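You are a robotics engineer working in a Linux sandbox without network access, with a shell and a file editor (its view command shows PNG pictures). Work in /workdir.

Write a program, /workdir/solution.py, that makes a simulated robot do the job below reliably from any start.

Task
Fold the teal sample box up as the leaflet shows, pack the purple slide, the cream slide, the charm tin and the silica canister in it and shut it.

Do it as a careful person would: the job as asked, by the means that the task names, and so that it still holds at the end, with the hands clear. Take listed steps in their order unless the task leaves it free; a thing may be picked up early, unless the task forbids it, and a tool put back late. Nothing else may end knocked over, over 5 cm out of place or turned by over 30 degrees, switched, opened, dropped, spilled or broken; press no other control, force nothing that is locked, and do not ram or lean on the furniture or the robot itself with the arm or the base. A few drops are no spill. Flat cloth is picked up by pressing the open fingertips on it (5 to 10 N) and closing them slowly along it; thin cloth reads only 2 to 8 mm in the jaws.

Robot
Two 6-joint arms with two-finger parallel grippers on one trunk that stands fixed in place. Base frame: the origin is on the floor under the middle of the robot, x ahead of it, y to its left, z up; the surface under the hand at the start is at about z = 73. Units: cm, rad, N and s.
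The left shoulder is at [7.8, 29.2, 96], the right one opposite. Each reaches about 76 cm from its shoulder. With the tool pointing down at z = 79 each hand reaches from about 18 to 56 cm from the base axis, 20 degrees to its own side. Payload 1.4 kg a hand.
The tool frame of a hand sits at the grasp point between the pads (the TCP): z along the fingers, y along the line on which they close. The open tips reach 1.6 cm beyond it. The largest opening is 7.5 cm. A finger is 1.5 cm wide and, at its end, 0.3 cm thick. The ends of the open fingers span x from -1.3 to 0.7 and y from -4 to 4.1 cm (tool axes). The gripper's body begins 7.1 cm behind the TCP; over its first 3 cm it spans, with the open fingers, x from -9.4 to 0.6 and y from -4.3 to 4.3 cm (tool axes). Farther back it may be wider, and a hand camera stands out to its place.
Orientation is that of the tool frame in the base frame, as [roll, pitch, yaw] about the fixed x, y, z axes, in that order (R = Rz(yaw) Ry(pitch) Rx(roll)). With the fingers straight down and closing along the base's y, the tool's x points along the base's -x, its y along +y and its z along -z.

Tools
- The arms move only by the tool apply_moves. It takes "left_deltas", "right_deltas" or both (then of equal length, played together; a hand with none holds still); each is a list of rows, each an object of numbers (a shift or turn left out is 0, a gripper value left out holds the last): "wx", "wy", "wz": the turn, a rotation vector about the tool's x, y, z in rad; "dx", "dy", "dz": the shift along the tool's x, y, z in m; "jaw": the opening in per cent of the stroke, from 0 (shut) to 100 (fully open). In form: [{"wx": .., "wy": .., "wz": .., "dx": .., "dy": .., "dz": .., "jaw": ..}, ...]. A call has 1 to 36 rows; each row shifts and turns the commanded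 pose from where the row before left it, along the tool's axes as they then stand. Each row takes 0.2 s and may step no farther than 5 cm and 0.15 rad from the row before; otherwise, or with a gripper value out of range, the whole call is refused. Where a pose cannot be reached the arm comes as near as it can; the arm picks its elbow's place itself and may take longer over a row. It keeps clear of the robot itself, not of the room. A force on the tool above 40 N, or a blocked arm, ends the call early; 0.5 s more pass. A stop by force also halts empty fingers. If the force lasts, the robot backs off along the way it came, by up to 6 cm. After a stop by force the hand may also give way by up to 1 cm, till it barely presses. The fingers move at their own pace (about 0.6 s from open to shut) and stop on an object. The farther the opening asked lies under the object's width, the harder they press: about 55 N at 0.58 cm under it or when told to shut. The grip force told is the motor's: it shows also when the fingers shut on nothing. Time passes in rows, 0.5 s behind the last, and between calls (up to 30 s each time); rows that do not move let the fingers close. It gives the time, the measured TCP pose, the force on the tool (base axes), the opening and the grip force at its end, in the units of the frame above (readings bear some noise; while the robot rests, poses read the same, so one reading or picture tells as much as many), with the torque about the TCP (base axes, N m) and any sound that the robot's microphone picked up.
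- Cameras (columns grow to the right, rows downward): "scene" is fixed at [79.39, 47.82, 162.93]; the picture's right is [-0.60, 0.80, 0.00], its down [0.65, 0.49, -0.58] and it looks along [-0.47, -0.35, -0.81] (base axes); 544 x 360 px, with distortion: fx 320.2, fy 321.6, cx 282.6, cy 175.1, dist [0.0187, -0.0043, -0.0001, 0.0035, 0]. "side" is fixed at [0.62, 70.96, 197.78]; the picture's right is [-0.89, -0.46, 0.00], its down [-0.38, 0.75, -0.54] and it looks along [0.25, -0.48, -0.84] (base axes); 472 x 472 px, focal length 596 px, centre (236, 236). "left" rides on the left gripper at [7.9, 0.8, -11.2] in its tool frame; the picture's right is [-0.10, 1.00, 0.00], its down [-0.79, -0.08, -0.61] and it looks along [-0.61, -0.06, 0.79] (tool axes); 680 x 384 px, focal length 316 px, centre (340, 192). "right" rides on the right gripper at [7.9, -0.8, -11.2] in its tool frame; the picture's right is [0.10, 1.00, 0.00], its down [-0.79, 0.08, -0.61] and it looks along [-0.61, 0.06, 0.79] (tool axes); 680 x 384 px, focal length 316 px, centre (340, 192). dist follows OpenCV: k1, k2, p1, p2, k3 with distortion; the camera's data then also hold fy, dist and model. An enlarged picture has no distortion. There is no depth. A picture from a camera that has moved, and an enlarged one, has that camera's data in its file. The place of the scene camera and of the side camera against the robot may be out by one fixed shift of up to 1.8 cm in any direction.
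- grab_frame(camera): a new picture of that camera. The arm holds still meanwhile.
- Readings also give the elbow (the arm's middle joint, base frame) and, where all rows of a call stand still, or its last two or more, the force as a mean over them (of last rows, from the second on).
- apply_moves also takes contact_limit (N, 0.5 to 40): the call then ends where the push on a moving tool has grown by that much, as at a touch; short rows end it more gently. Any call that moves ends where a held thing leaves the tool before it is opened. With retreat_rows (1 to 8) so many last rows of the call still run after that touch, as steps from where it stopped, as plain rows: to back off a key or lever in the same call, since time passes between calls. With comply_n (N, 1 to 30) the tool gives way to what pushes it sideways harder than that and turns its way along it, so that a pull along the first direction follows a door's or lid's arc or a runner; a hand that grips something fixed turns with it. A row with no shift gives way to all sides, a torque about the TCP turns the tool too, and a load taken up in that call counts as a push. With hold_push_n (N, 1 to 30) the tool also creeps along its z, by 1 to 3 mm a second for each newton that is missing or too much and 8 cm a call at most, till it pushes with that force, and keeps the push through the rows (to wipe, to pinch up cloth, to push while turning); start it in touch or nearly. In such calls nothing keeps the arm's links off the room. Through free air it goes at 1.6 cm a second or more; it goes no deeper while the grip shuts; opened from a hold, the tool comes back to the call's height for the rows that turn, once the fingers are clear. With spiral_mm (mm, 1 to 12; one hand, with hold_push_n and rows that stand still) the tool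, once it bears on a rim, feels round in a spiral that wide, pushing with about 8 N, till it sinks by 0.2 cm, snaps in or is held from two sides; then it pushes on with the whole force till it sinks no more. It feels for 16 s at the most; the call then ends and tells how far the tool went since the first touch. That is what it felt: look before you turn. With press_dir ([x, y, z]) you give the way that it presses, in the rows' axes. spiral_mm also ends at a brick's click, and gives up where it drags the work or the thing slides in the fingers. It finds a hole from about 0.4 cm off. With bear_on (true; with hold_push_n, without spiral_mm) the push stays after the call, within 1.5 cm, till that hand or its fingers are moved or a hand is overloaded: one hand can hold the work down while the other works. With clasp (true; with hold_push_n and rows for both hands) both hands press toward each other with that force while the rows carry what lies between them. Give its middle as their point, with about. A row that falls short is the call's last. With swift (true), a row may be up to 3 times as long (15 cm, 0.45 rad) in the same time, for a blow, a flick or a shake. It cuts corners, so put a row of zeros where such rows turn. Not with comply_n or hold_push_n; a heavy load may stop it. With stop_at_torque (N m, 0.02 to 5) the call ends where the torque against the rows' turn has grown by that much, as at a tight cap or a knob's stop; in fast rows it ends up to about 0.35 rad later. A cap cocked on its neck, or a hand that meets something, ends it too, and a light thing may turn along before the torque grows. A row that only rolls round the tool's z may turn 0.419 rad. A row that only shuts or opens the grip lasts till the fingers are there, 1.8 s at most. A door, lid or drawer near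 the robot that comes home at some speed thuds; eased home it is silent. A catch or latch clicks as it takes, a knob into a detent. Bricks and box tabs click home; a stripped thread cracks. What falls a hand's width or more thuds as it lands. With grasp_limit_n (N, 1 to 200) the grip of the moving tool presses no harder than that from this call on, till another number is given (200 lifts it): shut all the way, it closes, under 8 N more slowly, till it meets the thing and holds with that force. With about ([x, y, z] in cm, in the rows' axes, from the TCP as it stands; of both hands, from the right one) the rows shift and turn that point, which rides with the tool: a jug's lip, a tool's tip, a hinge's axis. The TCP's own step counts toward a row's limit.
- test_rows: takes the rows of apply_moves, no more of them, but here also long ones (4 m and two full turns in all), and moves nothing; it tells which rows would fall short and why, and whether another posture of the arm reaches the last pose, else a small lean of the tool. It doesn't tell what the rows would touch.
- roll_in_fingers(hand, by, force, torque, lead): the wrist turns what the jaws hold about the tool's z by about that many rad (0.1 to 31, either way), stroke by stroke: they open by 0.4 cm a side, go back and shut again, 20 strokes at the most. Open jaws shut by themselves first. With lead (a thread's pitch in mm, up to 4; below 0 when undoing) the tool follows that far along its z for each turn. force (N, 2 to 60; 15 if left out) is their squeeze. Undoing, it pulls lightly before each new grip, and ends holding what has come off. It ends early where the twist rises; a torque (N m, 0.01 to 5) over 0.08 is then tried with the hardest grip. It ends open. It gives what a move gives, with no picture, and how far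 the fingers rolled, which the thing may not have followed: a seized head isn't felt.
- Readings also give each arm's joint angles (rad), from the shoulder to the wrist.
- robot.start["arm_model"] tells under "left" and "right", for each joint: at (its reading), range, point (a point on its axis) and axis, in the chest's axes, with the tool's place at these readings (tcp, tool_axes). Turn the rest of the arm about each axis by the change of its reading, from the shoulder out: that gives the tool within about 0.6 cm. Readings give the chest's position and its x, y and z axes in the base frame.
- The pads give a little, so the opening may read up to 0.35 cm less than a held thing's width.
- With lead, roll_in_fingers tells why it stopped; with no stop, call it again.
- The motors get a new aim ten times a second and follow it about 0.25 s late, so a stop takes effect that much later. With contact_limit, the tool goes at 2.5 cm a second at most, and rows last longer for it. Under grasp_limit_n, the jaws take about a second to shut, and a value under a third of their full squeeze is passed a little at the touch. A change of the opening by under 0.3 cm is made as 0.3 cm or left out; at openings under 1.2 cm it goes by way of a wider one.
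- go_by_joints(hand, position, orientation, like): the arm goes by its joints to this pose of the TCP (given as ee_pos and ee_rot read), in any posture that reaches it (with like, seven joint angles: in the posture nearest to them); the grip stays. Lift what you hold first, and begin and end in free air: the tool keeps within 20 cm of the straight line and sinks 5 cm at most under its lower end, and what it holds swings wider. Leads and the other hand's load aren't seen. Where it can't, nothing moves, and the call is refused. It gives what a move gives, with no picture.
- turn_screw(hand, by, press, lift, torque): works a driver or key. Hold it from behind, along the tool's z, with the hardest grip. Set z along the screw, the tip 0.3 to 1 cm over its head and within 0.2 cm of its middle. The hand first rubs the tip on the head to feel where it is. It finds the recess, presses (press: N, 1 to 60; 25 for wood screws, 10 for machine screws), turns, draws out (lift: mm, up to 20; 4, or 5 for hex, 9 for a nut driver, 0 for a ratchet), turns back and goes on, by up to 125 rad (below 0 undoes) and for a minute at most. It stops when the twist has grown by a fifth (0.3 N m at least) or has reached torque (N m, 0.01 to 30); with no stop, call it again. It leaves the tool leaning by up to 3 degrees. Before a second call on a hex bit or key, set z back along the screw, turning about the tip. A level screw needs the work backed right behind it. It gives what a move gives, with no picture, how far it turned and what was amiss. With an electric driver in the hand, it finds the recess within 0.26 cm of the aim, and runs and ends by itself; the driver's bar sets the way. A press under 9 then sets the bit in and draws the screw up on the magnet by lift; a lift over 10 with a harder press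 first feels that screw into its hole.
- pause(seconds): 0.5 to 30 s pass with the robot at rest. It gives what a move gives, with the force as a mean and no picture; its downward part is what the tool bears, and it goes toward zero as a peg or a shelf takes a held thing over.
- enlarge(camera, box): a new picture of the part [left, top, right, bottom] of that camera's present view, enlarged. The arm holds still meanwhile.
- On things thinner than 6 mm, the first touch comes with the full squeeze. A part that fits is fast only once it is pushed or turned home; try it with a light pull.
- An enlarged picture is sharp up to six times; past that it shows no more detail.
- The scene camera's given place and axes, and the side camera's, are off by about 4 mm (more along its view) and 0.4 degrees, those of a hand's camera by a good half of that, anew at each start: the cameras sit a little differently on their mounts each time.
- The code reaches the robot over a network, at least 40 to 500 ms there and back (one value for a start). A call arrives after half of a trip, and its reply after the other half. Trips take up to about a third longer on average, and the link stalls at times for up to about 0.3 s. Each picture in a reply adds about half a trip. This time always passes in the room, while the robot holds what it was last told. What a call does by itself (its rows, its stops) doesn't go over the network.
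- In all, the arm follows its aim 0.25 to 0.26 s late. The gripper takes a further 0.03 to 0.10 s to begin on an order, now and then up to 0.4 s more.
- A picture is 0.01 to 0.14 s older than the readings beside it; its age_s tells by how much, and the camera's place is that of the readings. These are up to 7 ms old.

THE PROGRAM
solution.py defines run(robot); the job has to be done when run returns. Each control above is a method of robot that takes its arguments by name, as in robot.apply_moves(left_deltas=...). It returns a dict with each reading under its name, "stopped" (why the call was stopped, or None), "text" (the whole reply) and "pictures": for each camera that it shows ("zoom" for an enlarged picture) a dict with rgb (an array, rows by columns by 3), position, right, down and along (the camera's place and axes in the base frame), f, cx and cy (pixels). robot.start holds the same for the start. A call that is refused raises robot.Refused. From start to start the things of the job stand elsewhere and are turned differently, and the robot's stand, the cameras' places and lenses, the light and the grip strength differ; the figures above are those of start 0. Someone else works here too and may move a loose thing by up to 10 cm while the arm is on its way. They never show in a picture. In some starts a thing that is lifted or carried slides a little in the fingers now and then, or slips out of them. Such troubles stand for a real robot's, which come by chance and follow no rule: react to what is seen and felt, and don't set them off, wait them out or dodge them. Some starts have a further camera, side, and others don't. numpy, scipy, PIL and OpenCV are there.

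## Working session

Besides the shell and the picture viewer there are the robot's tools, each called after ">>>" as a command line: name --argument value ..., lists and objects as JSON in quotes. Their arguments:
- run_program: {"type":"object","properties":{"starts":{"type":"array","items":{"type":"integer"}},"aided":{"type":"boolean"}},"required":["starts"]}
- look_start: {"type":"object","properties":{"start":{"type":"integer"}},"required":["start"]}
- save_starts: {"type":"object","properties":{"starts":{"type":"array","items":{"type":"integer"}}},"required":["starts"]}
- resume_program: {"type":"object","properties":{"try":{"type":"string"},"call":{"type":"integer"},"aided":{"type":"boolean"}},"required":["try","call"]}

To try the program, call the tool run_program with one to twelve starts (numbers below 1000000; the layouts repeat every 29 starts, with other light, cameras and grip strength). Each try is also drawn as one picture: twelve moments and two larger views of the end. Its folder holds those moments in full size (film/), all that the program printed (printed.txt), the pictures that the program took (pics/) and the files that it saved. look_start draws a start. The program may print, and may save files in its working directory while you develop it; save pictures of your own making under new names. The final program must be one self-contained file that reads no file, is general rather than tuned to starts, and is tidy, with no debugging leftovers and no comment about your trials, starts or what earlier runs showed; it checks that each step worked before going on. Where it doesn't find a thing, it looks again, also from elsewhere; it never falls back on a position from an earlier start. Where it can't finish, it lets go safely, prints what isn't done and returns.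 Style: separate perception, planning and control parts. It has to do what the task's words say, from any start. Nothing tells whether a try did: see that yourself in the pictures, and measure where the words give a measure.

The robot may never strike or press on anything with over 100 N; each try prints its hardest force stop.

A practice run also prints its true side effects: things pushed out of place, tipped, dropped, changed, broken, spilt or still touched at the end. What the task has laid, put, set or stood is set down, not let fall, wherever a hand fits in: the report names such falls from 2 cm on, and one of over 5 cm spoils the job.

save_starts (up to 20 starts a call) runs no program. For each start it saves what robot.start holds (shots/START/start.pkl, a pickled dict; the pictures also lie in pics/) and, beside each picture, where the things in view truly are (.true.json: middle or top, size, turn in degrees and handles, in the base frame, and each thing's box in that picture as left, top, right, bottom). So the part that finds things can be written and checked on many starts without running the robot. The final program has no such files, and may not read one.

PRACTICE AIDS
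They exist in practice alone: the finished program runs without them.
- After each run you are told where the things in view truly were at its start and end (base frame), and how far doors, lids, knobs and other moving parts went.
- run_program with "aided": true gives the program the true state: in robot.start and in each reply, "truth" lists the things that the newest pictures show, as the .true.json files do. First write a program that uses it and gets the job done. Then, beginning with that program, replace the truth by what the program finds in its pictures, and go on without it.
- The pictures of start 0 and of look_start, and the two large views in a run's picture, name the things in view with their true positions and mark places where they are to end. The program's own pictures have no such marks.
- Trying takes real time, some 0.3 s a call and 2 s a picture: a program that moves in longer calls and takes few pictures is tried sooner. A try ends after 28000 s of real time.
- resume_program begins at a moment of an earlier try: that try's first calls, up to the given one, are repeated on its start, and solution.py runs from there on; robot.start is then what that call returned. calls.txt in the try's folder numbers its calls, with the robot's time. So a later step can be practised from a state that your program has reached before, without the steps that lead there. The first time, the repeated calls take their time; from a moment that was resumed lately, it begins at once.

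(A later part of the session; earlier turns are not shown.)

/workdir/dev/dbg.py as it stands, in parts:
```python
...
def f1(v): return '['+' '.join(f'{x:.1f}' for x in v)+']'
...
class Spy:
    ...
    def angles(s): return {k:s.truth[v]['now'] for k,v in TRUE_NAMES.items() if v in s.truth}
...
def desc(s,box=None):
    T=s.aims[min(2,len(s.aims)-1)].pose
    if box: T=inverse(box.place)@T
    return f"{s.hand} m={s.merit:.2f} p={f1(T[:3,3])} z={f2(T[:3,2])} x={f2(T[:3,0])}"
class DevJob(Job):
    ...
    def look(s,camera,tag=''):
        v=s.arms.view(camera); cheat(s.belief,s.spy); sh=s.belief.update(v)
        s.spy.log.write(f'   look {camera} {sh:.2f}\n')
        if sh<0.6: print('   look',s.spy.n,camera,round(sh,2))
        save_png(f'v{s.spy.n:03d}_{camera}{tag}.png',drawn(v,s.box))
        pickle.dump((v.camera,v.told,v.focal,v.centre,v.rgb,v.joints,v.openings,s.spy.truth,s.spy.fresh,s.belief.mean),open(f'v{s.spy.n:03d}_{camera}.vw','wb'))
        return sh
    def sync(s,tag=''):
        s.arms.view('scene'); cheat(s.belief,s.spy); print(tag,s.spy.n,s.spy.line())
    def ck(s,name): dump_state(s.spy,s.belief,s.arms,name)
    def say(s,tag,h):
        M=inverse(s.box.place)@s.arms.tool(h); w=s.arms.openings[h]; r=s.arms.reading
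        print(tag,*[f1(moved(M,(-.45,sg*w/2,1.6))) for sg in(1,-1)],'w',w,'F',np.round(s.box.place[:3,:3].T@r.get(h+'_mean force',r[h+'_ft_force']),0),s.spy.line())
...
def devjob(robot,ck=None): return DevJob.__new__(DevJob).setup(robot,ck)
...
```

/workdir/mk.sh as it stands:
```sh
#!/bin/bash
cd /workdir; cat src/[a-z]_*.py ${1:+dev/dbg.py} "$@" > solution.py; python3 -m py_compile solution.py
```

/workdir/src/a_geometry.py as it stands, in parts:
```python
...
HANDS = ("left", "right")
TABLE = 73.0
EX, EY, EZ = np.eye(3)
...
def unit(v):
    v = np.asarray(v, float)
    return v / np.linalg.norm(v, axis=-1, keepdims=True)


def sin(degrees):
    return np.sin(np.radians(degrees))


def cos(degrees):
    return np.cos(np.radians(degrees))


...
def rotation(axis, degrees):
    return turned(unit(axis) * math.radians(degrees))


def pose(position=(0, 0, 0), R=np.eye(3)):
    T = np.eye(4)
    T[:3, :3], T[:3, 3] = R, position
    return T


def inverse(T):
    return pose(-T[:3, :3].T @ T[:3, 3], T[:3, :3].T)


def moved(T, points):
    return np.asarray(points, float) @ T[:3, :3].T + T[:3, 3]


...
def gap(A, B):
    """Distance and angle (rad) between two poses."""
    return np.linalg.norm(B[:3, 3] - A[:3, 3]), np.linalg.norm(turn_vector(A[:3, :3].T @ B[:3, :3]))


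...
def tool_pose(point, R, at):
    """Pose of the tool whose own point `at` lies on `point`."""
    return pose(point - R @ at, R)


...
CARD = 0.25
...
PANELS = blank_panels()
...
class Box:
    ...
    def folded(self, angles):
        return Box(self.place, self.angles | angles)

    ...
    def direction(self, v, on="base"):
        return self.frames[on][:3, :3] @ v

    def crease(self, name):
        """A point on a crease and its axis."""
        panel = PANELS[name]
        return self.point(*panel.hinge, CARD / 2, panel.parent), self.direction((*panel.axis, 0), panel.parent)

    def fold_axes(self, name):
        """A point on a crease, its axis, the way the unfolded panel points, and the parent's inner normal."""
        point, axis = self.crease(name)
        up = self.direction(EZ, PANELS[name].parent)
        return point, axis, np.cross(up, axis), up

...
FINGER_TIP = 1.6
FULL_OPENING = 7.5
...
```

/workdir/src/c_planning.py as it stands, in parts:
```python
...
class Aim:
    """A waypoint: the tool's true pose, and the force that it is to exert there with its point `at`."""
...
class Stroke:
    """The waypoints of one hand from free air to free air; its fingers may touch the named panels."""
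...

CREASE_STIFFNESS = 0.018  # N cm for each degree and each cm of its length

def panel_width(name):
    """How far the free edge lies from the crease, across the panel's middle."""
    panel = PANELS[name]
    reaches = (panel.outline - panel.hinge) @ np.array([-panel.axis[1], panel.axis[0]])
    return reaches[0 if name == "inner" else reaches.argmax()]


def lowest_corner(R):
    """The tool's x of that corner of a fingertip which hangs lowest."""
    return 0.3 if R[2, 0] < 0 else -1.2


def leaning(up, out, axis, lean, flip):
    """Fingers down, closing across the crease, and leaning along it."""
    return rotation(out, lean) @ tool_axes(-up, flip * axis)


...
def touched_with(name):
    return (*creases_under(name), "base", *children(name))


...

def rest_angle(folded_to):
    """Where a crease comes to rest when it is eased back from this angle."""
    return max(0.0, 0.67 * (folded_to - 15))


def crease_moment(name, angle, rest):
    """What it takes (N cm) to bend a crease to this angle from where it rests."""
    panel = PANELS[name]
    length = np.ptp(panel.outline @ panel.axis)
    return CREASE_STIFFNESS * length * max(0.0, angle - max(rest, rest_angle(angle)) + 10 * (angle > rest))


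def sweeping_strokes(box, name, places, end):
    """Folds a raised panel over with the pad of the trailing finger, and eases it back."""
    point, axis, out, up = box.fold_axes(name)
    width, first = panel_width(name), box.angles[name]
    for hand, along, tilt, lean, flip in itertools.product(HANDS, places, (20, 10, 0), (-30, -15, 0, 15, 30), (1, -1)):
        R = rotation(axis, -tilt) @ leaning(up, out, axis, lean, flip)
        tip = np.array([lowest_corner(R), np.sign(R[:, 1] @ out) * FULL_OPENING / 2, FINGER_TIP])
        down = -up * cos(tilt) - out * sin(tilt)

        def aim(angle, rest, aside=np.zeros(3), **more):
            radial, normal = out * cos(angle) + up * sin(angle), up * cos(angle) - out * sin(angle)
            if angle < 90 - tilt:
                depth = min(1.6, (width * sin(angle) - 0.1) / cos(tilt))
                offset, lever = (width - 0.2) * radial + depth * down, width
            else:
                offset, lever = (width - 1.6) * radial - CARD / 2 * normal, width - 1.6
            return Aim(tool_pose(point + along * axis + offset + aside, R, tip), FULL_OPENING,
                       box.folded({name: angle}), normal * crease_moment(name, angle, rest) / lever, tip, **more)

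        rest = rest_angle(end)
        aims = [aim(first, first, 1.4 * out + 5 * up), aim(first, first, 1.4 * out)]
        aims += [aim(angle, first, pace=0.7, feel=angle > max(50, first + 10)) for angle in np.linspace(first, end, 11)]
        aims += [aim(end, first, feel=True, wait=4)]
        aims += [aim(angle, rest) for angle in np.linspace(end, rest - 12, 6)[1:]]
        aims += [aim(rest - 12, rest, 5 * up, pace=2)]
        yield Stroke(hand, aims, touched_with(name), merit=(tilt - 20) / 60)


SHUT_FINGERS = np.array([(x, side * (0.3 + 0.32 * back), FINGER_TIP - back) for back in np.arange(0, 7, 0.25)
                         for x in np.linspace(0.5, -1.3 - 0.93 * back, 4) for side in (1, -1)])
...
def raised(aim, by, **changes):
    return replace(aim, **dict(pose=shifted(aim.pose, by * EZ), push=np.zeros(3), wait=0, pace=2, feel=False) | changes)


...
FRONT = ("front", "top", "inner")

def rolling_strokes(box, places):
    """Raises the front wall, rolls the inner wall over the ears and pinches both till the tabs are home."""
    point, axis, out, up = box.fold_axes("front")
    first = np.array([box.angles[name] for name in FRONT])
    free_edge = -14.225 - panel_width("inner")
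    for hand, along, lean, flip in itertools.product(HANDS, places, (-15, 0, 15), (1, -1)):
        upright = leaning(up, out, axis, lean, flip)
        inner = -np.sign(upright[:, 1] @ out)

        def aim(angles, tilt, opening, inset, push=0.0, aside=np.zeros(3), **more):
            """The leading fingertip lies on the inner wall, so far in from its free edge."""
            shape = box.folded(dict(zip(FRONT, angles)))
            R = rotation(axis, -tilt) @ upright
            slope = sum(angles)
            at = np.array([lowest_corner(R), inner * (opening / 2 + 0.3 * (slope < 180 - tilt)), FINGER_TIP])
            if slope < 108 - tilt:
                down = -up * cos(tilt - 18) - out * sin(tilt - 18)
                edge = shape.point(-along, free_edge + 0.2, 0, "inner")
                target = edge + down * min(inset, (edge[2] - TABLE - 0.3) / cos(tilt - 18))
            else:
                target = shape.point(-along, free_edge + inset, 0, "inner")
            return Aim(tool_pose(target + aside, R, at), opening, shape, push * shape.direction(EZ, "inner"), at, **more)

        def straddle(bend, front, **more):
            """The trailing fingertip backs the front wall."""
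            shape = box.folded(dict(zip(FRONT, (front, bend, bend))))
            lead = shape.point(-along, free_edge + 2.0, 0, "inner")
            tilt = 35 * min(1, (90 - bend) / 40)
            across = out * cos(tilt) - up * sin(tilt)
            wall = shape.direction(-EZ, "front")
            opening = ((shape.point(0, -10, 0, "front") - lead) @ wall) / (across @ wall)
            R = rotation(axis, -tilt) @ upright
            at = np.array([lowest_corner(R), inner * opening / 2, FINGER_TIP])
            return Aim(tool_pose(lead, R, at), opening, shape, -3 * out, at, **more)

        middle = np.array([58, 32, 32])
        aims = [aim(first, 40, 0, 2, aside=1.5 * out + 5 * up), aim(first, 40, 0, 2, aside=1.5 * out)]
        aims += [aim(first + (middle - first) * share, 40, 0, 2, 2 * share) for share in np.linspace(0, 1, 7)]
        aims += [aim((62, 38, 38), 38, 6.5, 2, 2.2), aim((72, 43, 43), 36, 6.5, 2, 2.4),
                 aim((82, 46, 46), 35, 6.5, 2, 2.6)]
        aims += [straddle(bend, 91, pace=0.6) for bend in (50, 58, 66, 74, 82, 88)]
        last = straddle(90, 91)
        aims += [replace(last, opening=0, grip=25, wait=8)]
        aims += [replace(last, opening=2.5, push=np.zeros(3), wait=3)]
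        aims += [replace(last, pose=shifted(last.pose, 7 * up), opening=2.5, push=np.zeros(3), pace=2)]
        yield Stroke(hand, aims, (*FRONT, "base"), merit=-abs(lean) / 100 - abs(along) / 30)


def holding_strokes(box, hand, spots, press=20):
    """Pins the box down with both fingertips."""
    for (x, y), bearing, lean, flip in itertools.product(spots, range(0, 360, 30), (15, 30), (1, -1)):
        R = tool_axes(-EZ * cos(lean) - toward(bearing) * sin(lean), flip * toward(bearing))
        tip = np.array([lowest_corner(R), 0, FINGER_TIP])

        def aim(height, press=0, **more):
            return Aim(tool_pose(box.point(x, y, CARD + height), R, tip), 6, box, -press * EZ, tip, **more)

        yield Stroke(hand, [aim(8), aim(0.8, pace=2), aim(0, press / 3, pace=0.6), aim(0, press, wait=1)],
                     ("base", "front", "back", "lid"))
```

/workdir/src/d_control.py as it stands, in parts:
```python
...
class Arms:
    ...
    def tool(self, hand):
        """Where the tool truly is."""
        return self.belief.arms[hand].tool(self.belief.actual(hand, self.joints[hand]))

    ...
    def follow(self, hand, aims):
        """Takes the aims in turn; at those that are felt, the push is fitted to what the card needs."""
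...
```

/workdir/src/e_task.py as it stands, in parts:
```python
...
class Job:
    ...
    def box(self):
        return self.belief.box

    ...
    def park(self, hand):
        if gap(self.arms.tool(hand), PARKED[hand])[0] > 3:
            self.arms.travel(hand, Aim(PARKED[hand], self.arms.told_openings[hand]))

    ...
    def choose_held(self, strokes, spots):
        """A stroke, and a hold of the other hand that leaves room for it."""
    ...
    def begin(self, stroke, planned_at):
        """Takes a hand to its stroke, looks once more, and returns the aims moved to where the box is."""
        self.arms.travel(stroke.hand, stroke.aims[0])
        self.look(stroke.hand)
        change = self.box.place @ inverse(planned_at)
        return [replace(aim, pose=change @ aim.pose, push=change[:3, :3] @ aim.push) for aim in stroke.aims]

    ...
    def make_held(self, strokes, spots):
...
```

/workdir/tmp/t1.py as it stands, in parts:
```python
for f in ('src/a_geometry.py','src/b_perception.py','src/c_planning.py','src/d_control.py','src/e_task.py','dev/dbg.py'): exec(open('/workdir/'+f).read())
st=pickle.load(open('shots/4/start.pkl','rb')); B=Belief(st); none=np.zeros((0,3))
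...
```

```bash
cd /workdir
python - <<'E'
s=open('src/c_planning.py').read()
s=s.replace("CREASE_STIFFNESS = 0.018  # N cm for each degree and each cm of its length","FOLDING_MOMENT = 0.55  # N cm for each cm of a crease's length")
a=s.index('def rest_angle'); b=s.index('def sweeping_strokes')
s=s[:a]+'''def rest_angle(folded_to):
    """Where a crease springs back to from this angle."""
    return 0.56 * folded_to


def crease_moment(name, angle, rest):
    """What it takes (N cm) to bend a crease to this angle from where it rests."""
    panel = PANELS[name]
    springy = max(15, 0.75 * rest)
    return FOLDING_MOMENT * np.ptp(panel.outline @ panel.axis) * np.clip((angle - rest) / springy, 0, 1)


'''+s[b:]
a=s.index('def rolling_strokes'); b=s.index('def holding_strokes')
s=s[:a]+'''def rolling_strokes(box, places):
    """Raises the front wall, rolls the inner wall over the ears and pinches both till the tabs are home."""
    point, axis, out, up = box.fold_axes("front")
    first = np.array([box.angles[name] for name in FRONT])
    free_edge, inset = -14.225 - panel_width("inner"), 1.5
    for hand, along, lean, flip in itertools.product(HANDS, places, (-15, 0, 15), (1, -1)):
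        upright = leaning(up, out, axis, lean, flip)
        leading = -np.sign(upright[:, 1] @ out)

        def aim(angles, tilt, push=0.0, pull=0.0, opening=None, aside=np.zeros(3), **more):
            """The leading finger meets the inner wall near its free edge; the other backs the front wall."""
            shape = box.folded(dict(zip(FRONT, angles)))
            R, slope = rotation(axis, -tilt) @ upright, sum(angles)
            target = shape.point(-along, free_edge + inset, 0, "inner")
            if slope < 108 - tilt:
                edge = shape.point(-along, free_edge + 0.2, 0, "inner")
                down = -up * cos(tilt - 18) - out * sin(tilt - 18)
                target = edge + down * min(inset, (edge[2] - TABLE - 0.3) / cos(tilt - 18))
            if opening is None:
                opening = (shape.point(0, -13, 0, "front") - target) @ out / cos(tilt)
            at = np.array([lowest_corner(R), leading * (opening / 2 + 0.3 * (slope < 180 - tilt)), FINGER_TIP])
            force = push * shape.direction(EZ, "inner") * (1 if slope < 185 else EZ) - pull * out
            return Aim(tool_pose(target + aside, R, at), opening, shape, force, at, **more)

        aims = [aim(first, 40, opening=0, aside=1.5 * out + 5 * up), aim(first, 40, opening=0, aside=1.5 * out),
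                aim(first, 40, opening=0, pace=0.5), aim((0, 16, 6), 40, 0.5, 1.5, 0, pace=0.5)]
        aims += [aim((front, 12, 7), 40, 1.1, opening=0) for front in (10, 22, 36, 50, 65, 80, 93)]
        aims += [aim((93, 22, 12), 35, 2.5, 0.5, 0), aim((93, 38, 13), 28, 2.5, 0.5, 2),
                 aim((93, 54, 13), 20, 2.6, 0.7, 5), aim((93, 70, 13), 14, 2.8, 1, 6.2)]
        aims += [aim((93, top, inner), tilt, 3.2, 2, pace=0.6)
                 for top, inner, tilt in ((85, 13, 10), (92, 20, 6), (92, 32, 3), (92, 44, 0), (92, 56, 0), (92, 68, 0),
                                          (91, 80, 0))]
        last = aim((91, 90, 89), 0, pull=1)
        aims += [replace(last, opening=0, grip=25, wait=8), replace(last, opening=2.5, push=np.zeros(3), wait=3)]
        aims += [raised(aims[-1], 7)]
        yield Stroke(hand, aims, (*FRONT, "base"), merit=-abs(lean) / 100 - abs(along) / 30)


'''+s[b:]
open('src/c_planning.py','w').write(s)
E
cat > dev/y1.py <<'E'
SPOTS=[(x,y) for x in(-4,0,4) for y in(5,11,17)]
def run(robot):
    j=devjob(robot,'/workdir/runs/035_start4/ck_inner.pkl')
    place=j.box.place
    st,ho=j.choose_held(rolling_strokes(j.box,(-1,0,1)),SPOTS); print(desc(st,j.box),'|',desc(ho,j.box))
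    j.arms.follow(ho.hand,j.begin(ho,place))
    aims=j.begin(st,place)
    for i,a in enumerate(aims):
        j.arms.follow(st.hand,[a]); t=j.spy.angles(); M=inverse(j.box.place)@j.arms.tool(st.hand); w=j.arms.openings[st.hand]
        print(i,*[round(a.box.angles[n]) for n in FRONT],'|',*[round(t[n]) for n in (*FRONT,'side+','side-','front ear+','front ear-')],f1((moved(M,a.at)-moved(inverse(j.box.place)@a.pose,a.at))[1:]),f'w{w:.1f} g{gap(j.arms.commands[st.hand],j.arms.poses[st.hand])[0]:.1f}')
    j.look(st.hand); j.sync()
E
./mk.sh dev/y1.py
```

```text
(no output)
```

>>> resume_program --try "035_start4" --call 181 --aided true

```text
start 4: the program ran to its end; ended at 575 s after 34 calls; force stops 0; side effects: sample box back is still touched; picture: runs/037_start4/film.png
truly, at the start (base frame, cm): teal sample box middle [41.2, 5.8, 73.1], turned -179.0 degrees; purple slide middle [29.1, 44.7, 75.2], turned -108.0 degrees; teal sample box inside top [41.2, 5.6, 73.3], turned -179.0 degrees; cream slide middle [52.5, 45.4, 75.2], turned 34.0 degrees; charm tin middle [26.9, -25.5, 74.1], turned 13.0 degrees; silica canister middle [43.0, -36.8, 74.5], turned 57.0 degrees; teal sample box inner wall middle [41.0, 22.9, 73.1], turned to -0.0 degrees (shut 90.0, open 0.0); teal sample box right front ear middle [27.5, 15.8, 73.1], turned to -0.0 degrees (shut 90.0, open 0.0); teal sample box wall top middle [41.0, 19.7, 73.1], turned to -0.0 degrees (shut 90.0, open 0.0); teal sample box front wall middle [41.1, 16.4, 73.1], turned to -0.0 degrees (shut 90.0, open 0.0); teal sample box right side middle [27.6, 5.6, 73.1], turned to 0.0 degrees (shut 90.0, open 0.0); teal sample box right back ear middle [27.8, -4.7, 73.1], turned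 to 0.0 degrees (shut 90.0, open 0.0); teal sample box right lid wing middle [29.1, -15.5, 73.1], turned to 0.0 degrees (shut 90.0, open 0.0); teal sample box left front ear middle [54.7, 16.2, 73.1], turned to -0.0 degrees (shut 90.0, open 0.0); teal sample box back wall middle [41.4, -4.8, 73.1], turned to -0.0 degrees (shut 90.0, open 0.0); teal sample box lid middle [41.5, -14.9, 73.1], turned to -0.0 degrees (shut 90.0, open 0.0)
truly, at the end (base frame, cm): teal sample box middle [41.0, 6.3, 73.2], turned -178.0 degrees; purple slide middle [29.1, 44.7, 75.2], turned -108.0 degrees; teal sample box inside top [41.0, 6.1, 73.3], turned -178.0 degrees; cream slide middle [52.5, 45.4, 75.2], turned 34.0 degrees; charm tin middle [26.9, -25.5, 74.1], turned 13.0 degrees; silica canister middle [43.0, -36.8, 74.5], turned 57.0 degrees; teal sample box back wall middle [41.3, -4.3, 73.1], turned to 0.1 degrees (shut 90.0, open 0.0); teal sample box right back ear middle [32.6, -1.9, 76.7], turned to 76.3 degrees (shut 90.0, open 0.0); teal sample box right front ear middle [32.2, 14.1, 76.7], turned to 76.3 degrees (shut 90.0, open 0.0); teal sample box left back ear middle [49.6, -1.6, 76.5], turned to 72.9 degrees (shut 90.0, open 0.0); teal sample box lid middle [41.6, -14.4, 73.2], turned to 0.0 degrees (shut 90.0, open 0.0); teal sample box front wall middle [40.6, 16.9, 73.2], turned to -0.1 degrees (shut 90.0, open 0.0); teal sample box left front ear middle [49.1, 14.5, 76.6], turned to 77.2 degrees (shut 90.0, open 0.0); teal sample box wall top middle [40.6, 20.2, 73.4], turned to 34.4 degrees (shut 90.0, open 0.0); teal sample box inner wall middle [40.5, 22.9, 75.1], turned to -0.9 degrees (shut 90.0, open 0.0); teal sample box right side middle [29.6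, 6.0, 76.0], turned to 76.6 degrees (shut 90.0, open 0.0)
truly, parts that move: teal sample box inner wall turns from 90 (shut) to 0 (open) degrees: -0 at the start, -1.2 to 13.9 on the way, -0.9 at the end; teal sample box right front ear turns from 90 (shut) to 0 (open) degrees: -0 at the start, -0 to 76.6 on the way, 76.3 at the end; teal sample box wall top turns from 90 (shut) to 0 (open) degrees: -0 at the start, -0 to 75.2 on the way, 34.4 at the end; teal sample box front wall turns from 90 (shut) to 0 (open) degrees: -0 at the start, -0.2 to 14.4 on the way, -0.1 at the end; teal sample box right side turns from 90 (shut) to 0 (open) degrees: 0 at the start, 0 to 76.6 on the way, 76.6 at the end; teal sample box right back ear turns from 90 (shut) to 0 (open) degrees: 0 at the start, 0 to 76.7 on the way, 76.3 at the end; teal sample box right lid wing turns from 90 (shut) to 0 (open) degrees: 0 at the start, 0 to 0.1 on the way, 0.1 at the end; teal sample box left front ear turns from 90 (shut) to 0 (open) degrees: -0 at the start, -0 to 77.6 on the way, 77.2 at the end
left m=0.00 p=[-0.3 -20.8 1.3] z=[-0.00 0.64 -0.77] x=[1.00 -0.00 -0.00] | right m=0.00 p=[0.3 10.3 2.1] z=[0.12 -0.23 -0.97] x=[0.45 -0.85 0.26]
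0 0 6 -1 | 0 6 -1 77 80 76 77 [-0.1 0.1] w0.0 g0.2
1 0 6 -1 | 0 6 -1 77 80 76 77 [-0.1 0.1] w0.0 g0.2
2 0 6 -1 | 0 5 -1 77 80 76 77 [-0.8 -0.2] w0.0 g0.8
3 0 16 6 | 0 6 -1 77 80 76 77 [-1.5 -0.4] w0.0 g2.4
4 10 12 7 | 2 12 3 77 80 76 77 [-1.7 -0.6] w0.0 g2.2
5 22 12 7 | 7 20 10 77 80 76 77 [-1.7 -0.5] w0.0 g2.3
6 36 12 7 | 13 32 14 77 80 76 77 [-1.6 -0.5] w0.0 g2.2
7 50 12 7 | 14 49 13 77 80 76 77 [-1.4 -0.6] w0.0 g2.0
8 65 12 7 | 14 75 12 77 80 76 77 [-1.0 -0.6] w0.0 g1.6
9 80 12 7 | 0 34 -1 77 80 76 77 [-0.1 -0.3] w0.0 g0.6
10 93 12 7 | 0 34 -1 77 80 76 77 [0.0 -0.3] w0.0 g0.4
11 93 22 12 | 0 34 -1 77 80 76 77 [0.5 -0.2] w0.0 g0.3
12 93 38 13 | 0 34 -1 77 80 76 77 [0.3 -0.2] w2.0 g0.2
13 93 54 13 | 0 34 -1 77 80 76 77 [0.1 -0.5] w5.0 g0.2
14 93 70 13 | 0 34 -1 77 80 76 77 [-0.3 -0.9] w6.2 g0.4
15 93 85 13 | 0 34 -1 77 80 76 77 [0.3 -0.5] w4.9 g0.3
16 93 92 20 | 0 34 -1 77 80 76 77 [0.5 -0.4] w4.6 g0.2
17 93 92 32 | 0 34 -1 77 80 76 77 [0.8 -0.3] w4.2 g0.2
18 93 92 44 | 0 34 -1 77 80 76 77 [0.8 -0.6] w3.6 g0.5
19 93 92 56 | 0 34 -1 77 80 76 77 [0.9 -0.3] w2.9 g0.3
20 93 92 68 | 0 34 -1 77 80 76 77 [1.2 -0.1] w2.1 g0.2
21 93 91 80 | 0 34 -1 77 80 76 77 [1.3 -0.1] w1.4 g0.4
22 91 90 89 | 0 34 -1 77 80 76 77 [0.7 -0.2] w0.0 g0.4
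23 91 90 89 | 0 34 -1 77 80 76 77 [0.1 -0.2] w2.5 g0.3
24 91 90 89 | 0 34 -1 77 80 76 77 [-0.1 -0.5] w2.5 g0.6
 215 [41.0 6.3 -178.0] top=34 inner=-1 s+=77 s-=80? fe+=76 fe-=77 be+=76 be-=73
```

```bash
cd /workdir && python - <<'E'
s=open('src/c_planning.py').read()
a=s.index('def sweeping_strokes'); b=s.index('SHUT_FINGERS =')
s=s[:a]+'''def sweeping_strokes(box, name, places, end, outermost=None, depth=1.6, tilts=(20, 10, 0)):
    """Folds a raised panel over with the pad of the trailing finger, and eases it back.

    Where more panels follow, the pad slides under the outermost one like a ramp, so that they do not buckle.
    """
    point, axis, out, up = box.fold_axes(name)
    outermost = outermost or name
    edge = box.crease(outermost)[0] + panel_width(outermost) * np.cross(box.direction(EZ, outermost), axis) - point
    width, first = math.hypot(edge @ out, edge @ up), math.degrees(math.atan2(edge @ up, edge @ out))
    for hand, along, tilt, lean, flip in itertools.product(HANDS, places, tilts, (-30, -15, 0, 15, 30), (1, -1)):
        R = rotation(axis, -tilt) @ leaning(up, out, axis, lean, flip)
        tip = np.array([lowest_corner(R), np.sign(R[:, 1] @ out) * FULL_OPENING / 2, FINGER_TIP])
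        down = -up * cos(tilt) - out * sin(tilt)

        def aim(angle, rest, aside=np.zeros(3), **more):
            radial, normal = out * cos(angle) + up * sin(angle), up * cos(angle) - out * sin(angle)
            if angle < 90 - tilt:
                offset, lever = (width - 0.2) * radial + min(depth, (width * sin(angle) - 0.1) / cos(tilt)) * down, width
            else:
                offset, lever = (width - depth) * radial - CARD / 2 * normal, width - depth
            push = normal * crease_moment(name, angle, rest) / lever - 1.5 * up * (width * sin(angle) < 1.2)
            return Aim(tool_pose(point + along * axis + offset + aside, R, tip), FULL_OPENING,
                       box.folded({name: angle}), push, tip, **more)

        rest = rest_angle(end)
        ready = aim(first, first, 1.4 * out)
        aims = [raised(ready, 5), ready]
        aims += [aim(angle, first, pace=0.7, feel=angle > 60) for angle in first + (end - first) * np.linspace(0, 1, 11) ** 1.3]
        aims += [aim(end, first, feel=True, wait=2)]
        aims += [aim(angle, rest) for angle in np.linspace(end, rest - 14, 6)[1:]]
        aims += [aim(rest - 14, rest, -(depth + 0.5) * down, pace=2)]
        aims += [raised(aims[-1], 3)]
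        yield Stroke(hand, aims, touched_with(name), merit=(tilt - tilts[0]) / 60 - abs(lean) / 300)


'''+s[b:]
s=s.replace('''        aims = [aim(first, 40, opening=0, aside=1.5 * out + 5 * up), aim(first, 40, opening=0, aside=1.5 * out),
                aim(first, 40, opening=0, pace=0.5), aim((0, 16, 6), 40, 0.5, 1.5, 0, pace=0.5)]
        aims += [aim((front, 12, 7), 40, 1.1, opening=0) for front in (10, 22, 36, 50, 65, 80, 93)]
''','''        ready = aim(first, 42, opening=0, aside=2 * out)
        aims = [raised(ready, 4), ready]
        aims += [aim((front, first[1] + 6 * share, first[2] + 6 * share), 42, 1.2 * share, opening=0)
                 for front, share in zip(np.linspace(first[0], 93, 5), np.linspace(0, 1, 5))]
''')
open('src/c_planning.py','w').write(s)
E
cat > dev/y1.py <<'E'
SPOTS=[(x,y) for x in(-4,0,4) for y in(5,11,17)]
def steps(j,st,aims,names):
    for i,a in enumerate(aims):
        j.arms.follow(st.hand,[a]); t=j.spy.angles(); M=inverse(j.box.place)@j.arms.tool(st.hand); w=j.arms.openings[st.hand]
        print(i,*[round(a.box.angles[n]) for n in names[:3]],'|',*[round(t[n]) for n in names],f1((moved(M,a.at)-moved(inverse(j.box.place)@a.pose,a.at))[1:]),f'w{w:.1f} g{gap(j.arms.commands[st.hand],j.arms.poses[st.hand])[0]:.1f}')
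def run(robot):
    j=devjob(robot,'/workdir/runs/035_start4/ck_inner.pkl')
    N=(*FRONT,'side+','side-','front ear+','front ear-')
    st,ho=j.make_held(sweeping_strokes(j.box,'front',(-1,0,1),92,'inner',4.2,(55,50,45)),SPOTS); print(desc(st,j.box),'|',desc(ho,j.box))
    j.sync(); j.ck('front')
    place=j.box.place
    st,ho=j.choose_held(rolling_strokes(j.box,(-1,0,1)),SPOTS); print(desc(st,j.box),'|',desc(ho,j.box))
    j.arms.follow(ho.hand,j.begin(ho,place))
    steps(j,st,j.begin(st,place),N)
    j.look(st.hand); j.sync()
E
./mk.sh dev/y1.py
```

```text
(no output)
```

>>> resume_program --try "035_start4" --call 181 --aided true

```text
start 4: the program ran to its end; ended at 610 s after 45 calls; force stops 0; side effects: sample box inner is still touched; sample box back is still touched; picture: runs/038_start4/film.png
truly, at the start (base frame, cm): teal sample box middle [41.2, 5.8, 73.1], turned -179.0 degrees; purple slide middle [29.1, 44.7, 75.2], turned -108.0 degrees; teal sample box inside top [41.2, 5.6, 73.3], turned -179.0 degrees; cream slide middle [52.5, 45.4, 75.2], turned 34.0 degrees; charm tin middle [26.9, -25.5, 74.1], turned 13.0 degrees; silica canister middle [43.0, -36.8, 74.5], turned 57.0 degrees; teal sample box inner wall middle [41.0, 22.9, 73.1], turned to -0.0 degrees (shut 90.0, open 0.0); teal sample box right front ear middle [27.5, 15.8, 73.1], turned to -0.0 degrees (shut 90.0, open 0.0); teal sample box wall top middle [41.0, 19.7, 73.1], turned to -0.0 degrees (shut 90.0, open 0.0); teal sample box front wall middle [41.1, 16.4, 73.1], turned to -0.0 degrees (shut 90.0, open 0.0); teal sample box right side middle [27.6, 5.6, 73.1], turned to 0.0 degrees (shut 90.0, open 0.0); teal sample box right back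 ear middle [27.8, -4.7, 73.1], turned to 0.0 degrees (shut 90.0, open 0.0); teal sample box right lid wing middle [29.1, -15.5, 73.1], turned to 0.0 degrees (shut 90.0, open 0.0); teal sample box left front ear middle [54.7, 16.2, 73.1], turned to -0.0 degrees (shut 90.0, open 0.0); teal sample box back wall middle [41.4, -4.8, 73.1], turned to -0.0 degrees (shut 90.0, open 0.0); teal sample box lid middle [41.5, -14.9, 73.1], turned to -0.0 degrees (shut 90.0, open 0.0)
truly, at the end (base frame, cm): teal sample box middle [41.0, 6.3, 73.1], turned -178.0 degrees; purple slide middle [29.1, 44.7, 75.2], turned -108.0 degrees; teal sample box inside top [41.0, 6.2, 73.3], turned -178.0 degrees; cream slide middle [52.5, 45.4, 75.2], turned 34.0 degrees; charm tin middle [26.9, -25.5, 74.1], turned 13.0 degrees; silica canister middle [43.0, -36.8, 74.5], turned 57.0 degrees; teal sample box back wall middle [41.3, -4.3, 73.1], turned to 0.0 degrees (shut 90.0, open 0.0); teal sample box inner wall middle [40.8, 11.9, 80.8], turned to 1.7 degrees (shut 90.0, open 0.0); teal sample box wall top middle [40.7, 14.7, 79.2], turned to 67.9 degrees (shut 90.0, open 0.0); teal sample box front wall middle [40.7, 14.5, 76.1], turned to 80.2 degrees (shut 90.0, open 0.0); teal sample box right back ear middle [31.9, -2.0, 77.0], turned to 76.3 degrees (shut 90.0, open 0.0); teal sample box lid middle [41.6, -14.4, 73.2], turned to 0.0 degrees (shut 90.0, open 0.0); teal sample box left back ear middle [50.6, -1.6, 77.0], turned to 72.9 degrees (shut 90.0, open 0.0); teal sample box left front ear middle [50.1, 13.3, 77.1], turned to 102.0 degrees (shut 90.0, open 0.0); teal sample box right side middle [29.1, 6.0, 75.8], turned to 65.5 degrees (shut 90.0, open 0.0); teal sample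 box right lid wing middle [29.1, -15.1, 73.2], turned to 0.1 degrees (shut 90.0, open 0.0)
truly, parts that move: teal sample box inner wall turns from 90 (shut) to 0 (open) degrees: -0 at the start, -2.5 to 11.9 on the way, 1.7 at the end; teal sample box right front ear turns from 90 (shut) to 0 (open) degrees: -0 at the start, -0 to 170.7 on the way, 101.9 at the end; teal sample box wall top turns from 90 (shut) to 0 (open) degrees: -0 at the start, -0 to 112.6 on the way, 67.9 at the end; teal sample box front wall turns from 90 (shut) to 0 (open) degrees: -0 at the start, -0.1 to 118.1 on the way, 80.2 at the end; teal sample box right side turns from 90 (shut) to 0 (open) degrees: 0 at the start, 0 to 76.6 on the way, 65.5 at the end; teal sample box right back ear turns from 90 (shut) to 0 (open) degrees: 0 at the start, 0 to 76.4 on the way, 76.3 at the end; teal sample box right lid wing turns from 90 (shut) to 0 (open) degrees: 0 at the start, 0 to 0.1 on the way, 0.1 at the end; teal sample box left front ear turns from 90 (shut) to 0 (open) degrees: -0 at the start, -0 to 170.7 on the way, 102 at the end
left m=0.00 p=[0.7 -18.2 4.2] z=[0.00 0.82 -0.57] x=[1.00 -0.00 -0.00] | right m=0.00 p=[0.3 5.5 1.8] z=[-0.27 -0.42 -0.87] x=[0.46 0.73 -0.50]
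 196 [41.0 6.3 -178.0] front=45 top=9 inner=1? s+=75 s-=76 fe+=77 fe-=78 be+=76 be-=73
CK front call 196
left m=0.00 p=[-0.3 -16.1 8.8] z=[-0.00 0.67 -0.74] x=[1.00 -0.00 -0.00] | right m=0.00 p=[0.3 10.3 2.1] z=[0.12 -0.23 -0.97] x=[0.45 -0.85 0.26]
0 45 9 1 | 45 9 1 75 76 77 78 [-0.1 0.0] w0.0 g0.2
1 45 9 1 | 45 9 1 75 76 77 78 [-0.1 0.0] w0.0 g0.1
2 45 9 1 | 45 9 1 75 76 77 78 [-0.1 -0.4] w0.0 g0.4
3 57 10 3 | 56 9 1 74 76 77 78 [-0.4 -0.4] w0.0 g0.7
4 69 12 4 | 69 9 1 74 76 83 83 [-0.3 -0.3] w0.0 g0.7
5 81 13 6 | 82 10 2 74 76 87 87 [-0.3 -0.4] w0.0 g0.8
6 93 15 7 | 92 14 4 74 76 96 96 [-0.5 -0.3] w0.0 g0.9
7 93 22 12 | 95 20 8 74 74 110 111 [-0.5 -0.4] w0.0 g1.3
8 93 38 13 | 100 22 9 74 70 134 130 [-1.0 -0.2] w2.0 g1.4
9 93 54 13 | 105 27 11 74 68 148 143 [-1.2 -0.0] w5.0 g1.6
10 93 70 13 | 106 46 12 74 66 149 146 [-0.7 0.3] w6.1 g1.9
11 93 85 13 | 109 59 11 74 64 151 151 [-0.4 0.6] w4.9 g1.6
12 93 92 20 | 111 71 10 74 61 155 155 [0.1 0.9] w4.6 g1.5
13 93 92 32 | 113 78 9 74 58 156 156 [0.6 1.1] w4.1 g1.5
14 93 92 44 | 116 83 9 74 54 157 157 [1.3 1.3] w3.6 g1.9
15 93 92 56 | 117 90 9 74 52 161 160 [1.5 1.7] w3.0 g2.1
16 93 92 68 | 118 104 6 74 50 170 170 [1.6 2.0] w2.2 g2.2
17 93 91 80 | 118 112 -2 74 50 171 171 [1.8 2.4] w1.6 g2.5
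18 91 90 89 | 118 113 -2 74 50 171 171 [2.0 2.4] w1.6 g2.9
19 91 90 89 | 117 104 2 74 53 167 167 [1.9 2.2] w2.5 g3.1
20 91 90 89 | 80 68 2 65 53 103 102 [0.0 -0.6] w2.5 g0.7
   look 225 left 0.59
 226 [41.0 6.3 -178.0] front=80 top=68 inner=2 s+=66 s-=53? fe+=102? fe-=102 be+=76 be-=73
```

```bash
cd /workdir
cat > dev/y1.py <<'E'
SPOTS=[(x,y) for x in(-4,0,4) for y in(11,17,-11,-17)]
def run(robot):
    j=devjob(robot,'/workdir/runs/029_start4/ck_sides.pkl')
    for n in('side+','side-'):
        place=j.box.place
        st,ho=j.choose_held(sweeping_strokes(j.box,n,(-4,0,4),140,depth=1.2),SPOTS); print(desc(st,j.box),'|',desc(ho,j.box))
        hs=j.begin(ho,place); j.arms.follow(ho.hand,hs)
        aims=j.begin(st,place); h=st.hand
        j.arms.follow(h,[replace(a,feel=False) for a in aims[:13]]); j.say('135',h); a=aims[12]; way=unit(unit(a.push)*.4+a.pose[:3,2]*.6-EZ*.3); print(way)
        try:
            for f in (8,14,20,25,30):
                j.arms.follow(h,[replace(a,push=way*f,feel=False,wait=3)]); j.say(f'f{f} g{gap(j.arms.commands[h],j.arms.poses[h])[0]:.1f} {gap(j.arms.commands[h],j.arms.poses[h])[1]:.2f}',h)
        except Stopped as e: print(e)
        j.arms.follow(h,[replace(x,pace=.5,feel=False) for x in aims[13:]]); j.park(h); j.arms.follow(ho.hand,hs[-2::-1]); j.sync()
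    j.ck('sides')
E
./mk.sh dev/y1.py
```

```text
(no output)
```

>>> resume_program --try "029_start4" --call 97 --aided true

```text
start 4: the program ran to its end; ended at 406 s after 36 calls; force stops 0; side effects: none; picture: runs/039_start4/film.png
truly, at the start (base frame, cm): teal sample box middle [41.2, 5.8, 73.1], turned -179.0 degrees; purple slide middle [29.1, 44.7, 75.2], turned -108.0 degrees; teal sample box inside top [41.2, 5.6, 73.3], turned -179.0 degrees; cream slide middle [52.5, 45.4, 75.2], turned 34.0 degrees; charm tin middle [26.9, -25.5, 74.1], turned 13.0 degrees; silica canister middle [43.0, -36.8, 74.5], turned 57.0 degrees; teal sample box inner wall middle [41.0, 22.9, 73.1], turned to -0.0 degrees (shut 90.0, open 0.0); teal sample box right front ear middle [27.5, 15.8, 73.1], turned to -0.0 degrees (shut 90.0, open 0.0); teal sample box wall top middle [41.0, 19.7, 73.1], turned to -0.0 degrees (shut 90.0, open 0.0); teal sample box front wall middle [41.1, 16.4, 73.1], turned to -0.0 degrees (shut 90.0, open 0.0); teal sample box right side middle [27.6, 5.6, 73.1], turned to 0.0 degrees (shut 90.0, open 0.0); teal sample box right back ear middle [27.8, -4.7, 73.1], turned to 0.0 degrees (shut 90.0, open 0.0); teal sample box right lid wing middle [29.1, -15.5, 73.1], turned to 0.0 degrees (shut 90.0, open 0.0); teal sample box left front ear middle [54.7, 16.2, 73.1], turned to -0.0 degrees (shut 90.0, open 0.0); teal sample box back wall middle [41.4, -4.8, 73.1], turned to -0.0 degrees (shut 90.0, open 0.0); teal sample box lid middle [41.5, -14.9, 73.1], turned to -0.0 degrees (shut 90.0, open 0.0)
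truly, at the end (base frame, cm): teal sample box middle [41.1, 5.7, 73.2], turned -178.0 degrees; purple slide middle [29.1, 44.7, 75.2], turned -108.0 degrees; teal sample box inside top [41.1, 5.6, 73.3], turned -178.0 degrees; cream slide middle [52.5, 45.4, 75.2], turned 34.0 degrees; charm tin middle [26.9, -25.5, 74.1], turned 13.0 degrees; silica canister middle [43.0, -36.8, 74.5], turned 57.0 degrees; teal sample box back wall middle [41.4, -4.9, 73.2], turned to 0.0 degrees (shut 90.0, open 0.0); teal sample box right back ear middle [29.8, -4.7, 76.1], turned to -16.6 degrees (shut 90.0, open 0.0); teal sample box left back ear middle [52.5, -4.2, 76.1], turned to -5.9 degrees (shut 90.0, open 0.0); teal sample box lid middle [41.7, -15.0, 73.2], turned to -0.0 degrees (shut 90.0, open 0.0); teal sample box right side middle [30.3, 5.4, 76.1], turned to 88.4 degrees (shut 90.0, open 0.0); teal sample box left side middle [51.9, 6.0, 76.1], turned to 85.5 degrees (shut 90.0, open 0.0); teal sample box right lid wing middle [29.2, -15.7, 73.2], turned to 0.2 degrees (shut 90.0, open 0.0); teal sample box left lid wing middle [54.1, -15.0, 73.2], turned to 0.1 degrees (shut 90.0, open 0.0); teal sample box lid flap middle [41.9, -24.6, 73.2], turned to 0.0 degrees (shut 90.0, open 0.0); teal sample box front wall middle [40.8, 16.4, 73.2], turned to 0.0 degrees (shut 90.0, open 0.0)
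truly, parts that move: teal sample box inner wall turns from 90 (shut) to 0 (open) degrees: -0 at the start, -0 to -0 on the way, -0 at the end; teal sample box right front ear turns from 90 (shut) to 0 (open) degrees: -0 at the start, -33.8 to -0 on the way, -16.5 at the end; teal sample box wall top turns from 90 (shut) to 0 (open) degrees: -0 at the start, -0 to -0 on the way, -0 at the end; teal sample box front wall turns from 90 (shut) to 0 (open) degrees: -0 at the start, -0 to -0 on the way, 0 at the end; teal sample box right side turns from 90 (shut) to 0 (open) degrees: 0 at the start, 0 to 150.7 on the way, 88.4 at the end; teal sample box right back ear turns from 90 (shut) to 0 (open) degrees: 0 at the start, -34 to 0 on the way, -16.6 at the end; teal sample box right lid wing turns from 90 (shut) to 0 (open) degrees: 0 at the start, 0 to 0.2 on the way, 0.2 at the end; teal sample box left front ear turns from 90 (shut) to 0 (open) degrees: -0 at the start, -17.4 to -0 on the way, -5.8 at the end
left m=0.00 p=[8.5 -1.2 7.5] z=[-0.34 -0.00 -0.94] x=[0.00 -1.00 0.00] | right m=0.00 p=[4.0 16.8 2.2] z=[-0.02 -0.50 -0.87] x=[-0.03 -0.87 0.50]
135 [0.3 -1.1 6.0] [7.4 -1.1 3.4] w 7.5 F [ 3. -1.  2.] [41.0 5.7 -178.0] s+=136 s-=79 fe+=-1 be+=-1
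[ 0.37  0.01 -0.93]
f8 g1.3 0.01 [0.2 -1.1 5.9] [7.3 -1.1 3.3] w 7.5 F [3. 0. 7.] [41.0 5.7 -178.0] s+=138 s-=79 fe+=-4 be+=-4
f14 g1.9 0.02 [0.1 -1.1 5.6] [7.1 -1.1 3.0] w 7.5 F [ 4. -0. 12.] [41.0 5.7 -178.0] s+=141 s-=79 fe+=-10 be+=-10
f20 g2.5 0.03 [-0.1 -1.1 5.4] [6.9 -1.1 2.7] w 7.5 F [ 6.  0. 16.] [41.0 5.7 -178.0] s+=145 s-=79 fe+=-18 be+=-18
f25 g3.0 0.03 [-0.2 -1.2 5.2] [6.8 -1.2 2.5] w 7.49 F [ 7.  1. 19.] [41.0 5.7 -178.0] s+=148 s-=79 fe+=-25 be+=-26
f30 g3.5 0.04 [-0.3 -1.2 5.0] [6.6 -1.2 2.3] w 7.49 F [ 9. -0. 23.] [41.1 5.7 -178.0] s+=151 s-=79 fe+=-34 be+=-34
 115 [41.1 5.7 -178.0] s+=88 s-=79 fe+=-16? be+=-17
left m=-0.25 p=[-8.1 -3.3 7.0] z=[0.17 0.26 -0.95] x=[-0.04 0.97 0.25] | right m=0.00 p=[0.3 10.3 2.1] z=[0.12 -0.23 -0.97] x=[0.45 -0.85 0.26]
135 [-0.1 -3.3 4.6] [-7.5 -3.3 3.4] w 7.5 F [-3.  0.  1.] [41.1 5.7 -178.0] s+=88 s-=133 fe+=-16? be+=-17
[-0.28 -0.14 -0.95]
f8 g4.7 0.17 [0.3 -3.3 4.3] [-7.1 -3.3 3.1] w 7.5 F [-2. -0.  6.] [41.1 5.7 -178.0] s+=88 s-=137 fe+=-16? fe-=-3 be+=-17 be-=-4
f14 g7.8 0.28 [0.6 -3.3 4.0] [-6.8 -3.3 2.7] w 7.5 F [-6.  1. 10.] [41.1 5.7 -178.0] s+=88 s-=142 fe+=-16? fe-=-11 be+=-17 be-=-11
f20 g8.1 0.29 [0.7 -3.3 3.9] [-6.7 -3.3 2.5] w 7.5 F [-5. -0. 10.] [41.1 5.7 -178.0] s+=88 s-=144 fe+=-16? fe-=-15 be+=-17 be-=-15
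f25 g8.1 0.29 [0.7 -3.3 3.8] [-6.6 -3.3 2.5] w 7.5 F [-5. -1. 10.] [41.1 5.7 -178.0] s+=88 s-=144 fe+=-16? fe-=-16 be+=-17 be-=-17
f30 g8.0 0.29 [0.8 -3.3 3.8] [-6.6 -3.3 2.5] w 7.5 F [-5. -0.  9.] [41.1 5.7 -178.0] s+=88 s-=144 fe+=-16? fe-=-17 be+=-17 be-=-18
 133 [41.1 5.7 -178.0] s+=88 s-=86 fe+=-16? fe-=-6? be+=-17 be-=-6
CK sides call 133
```

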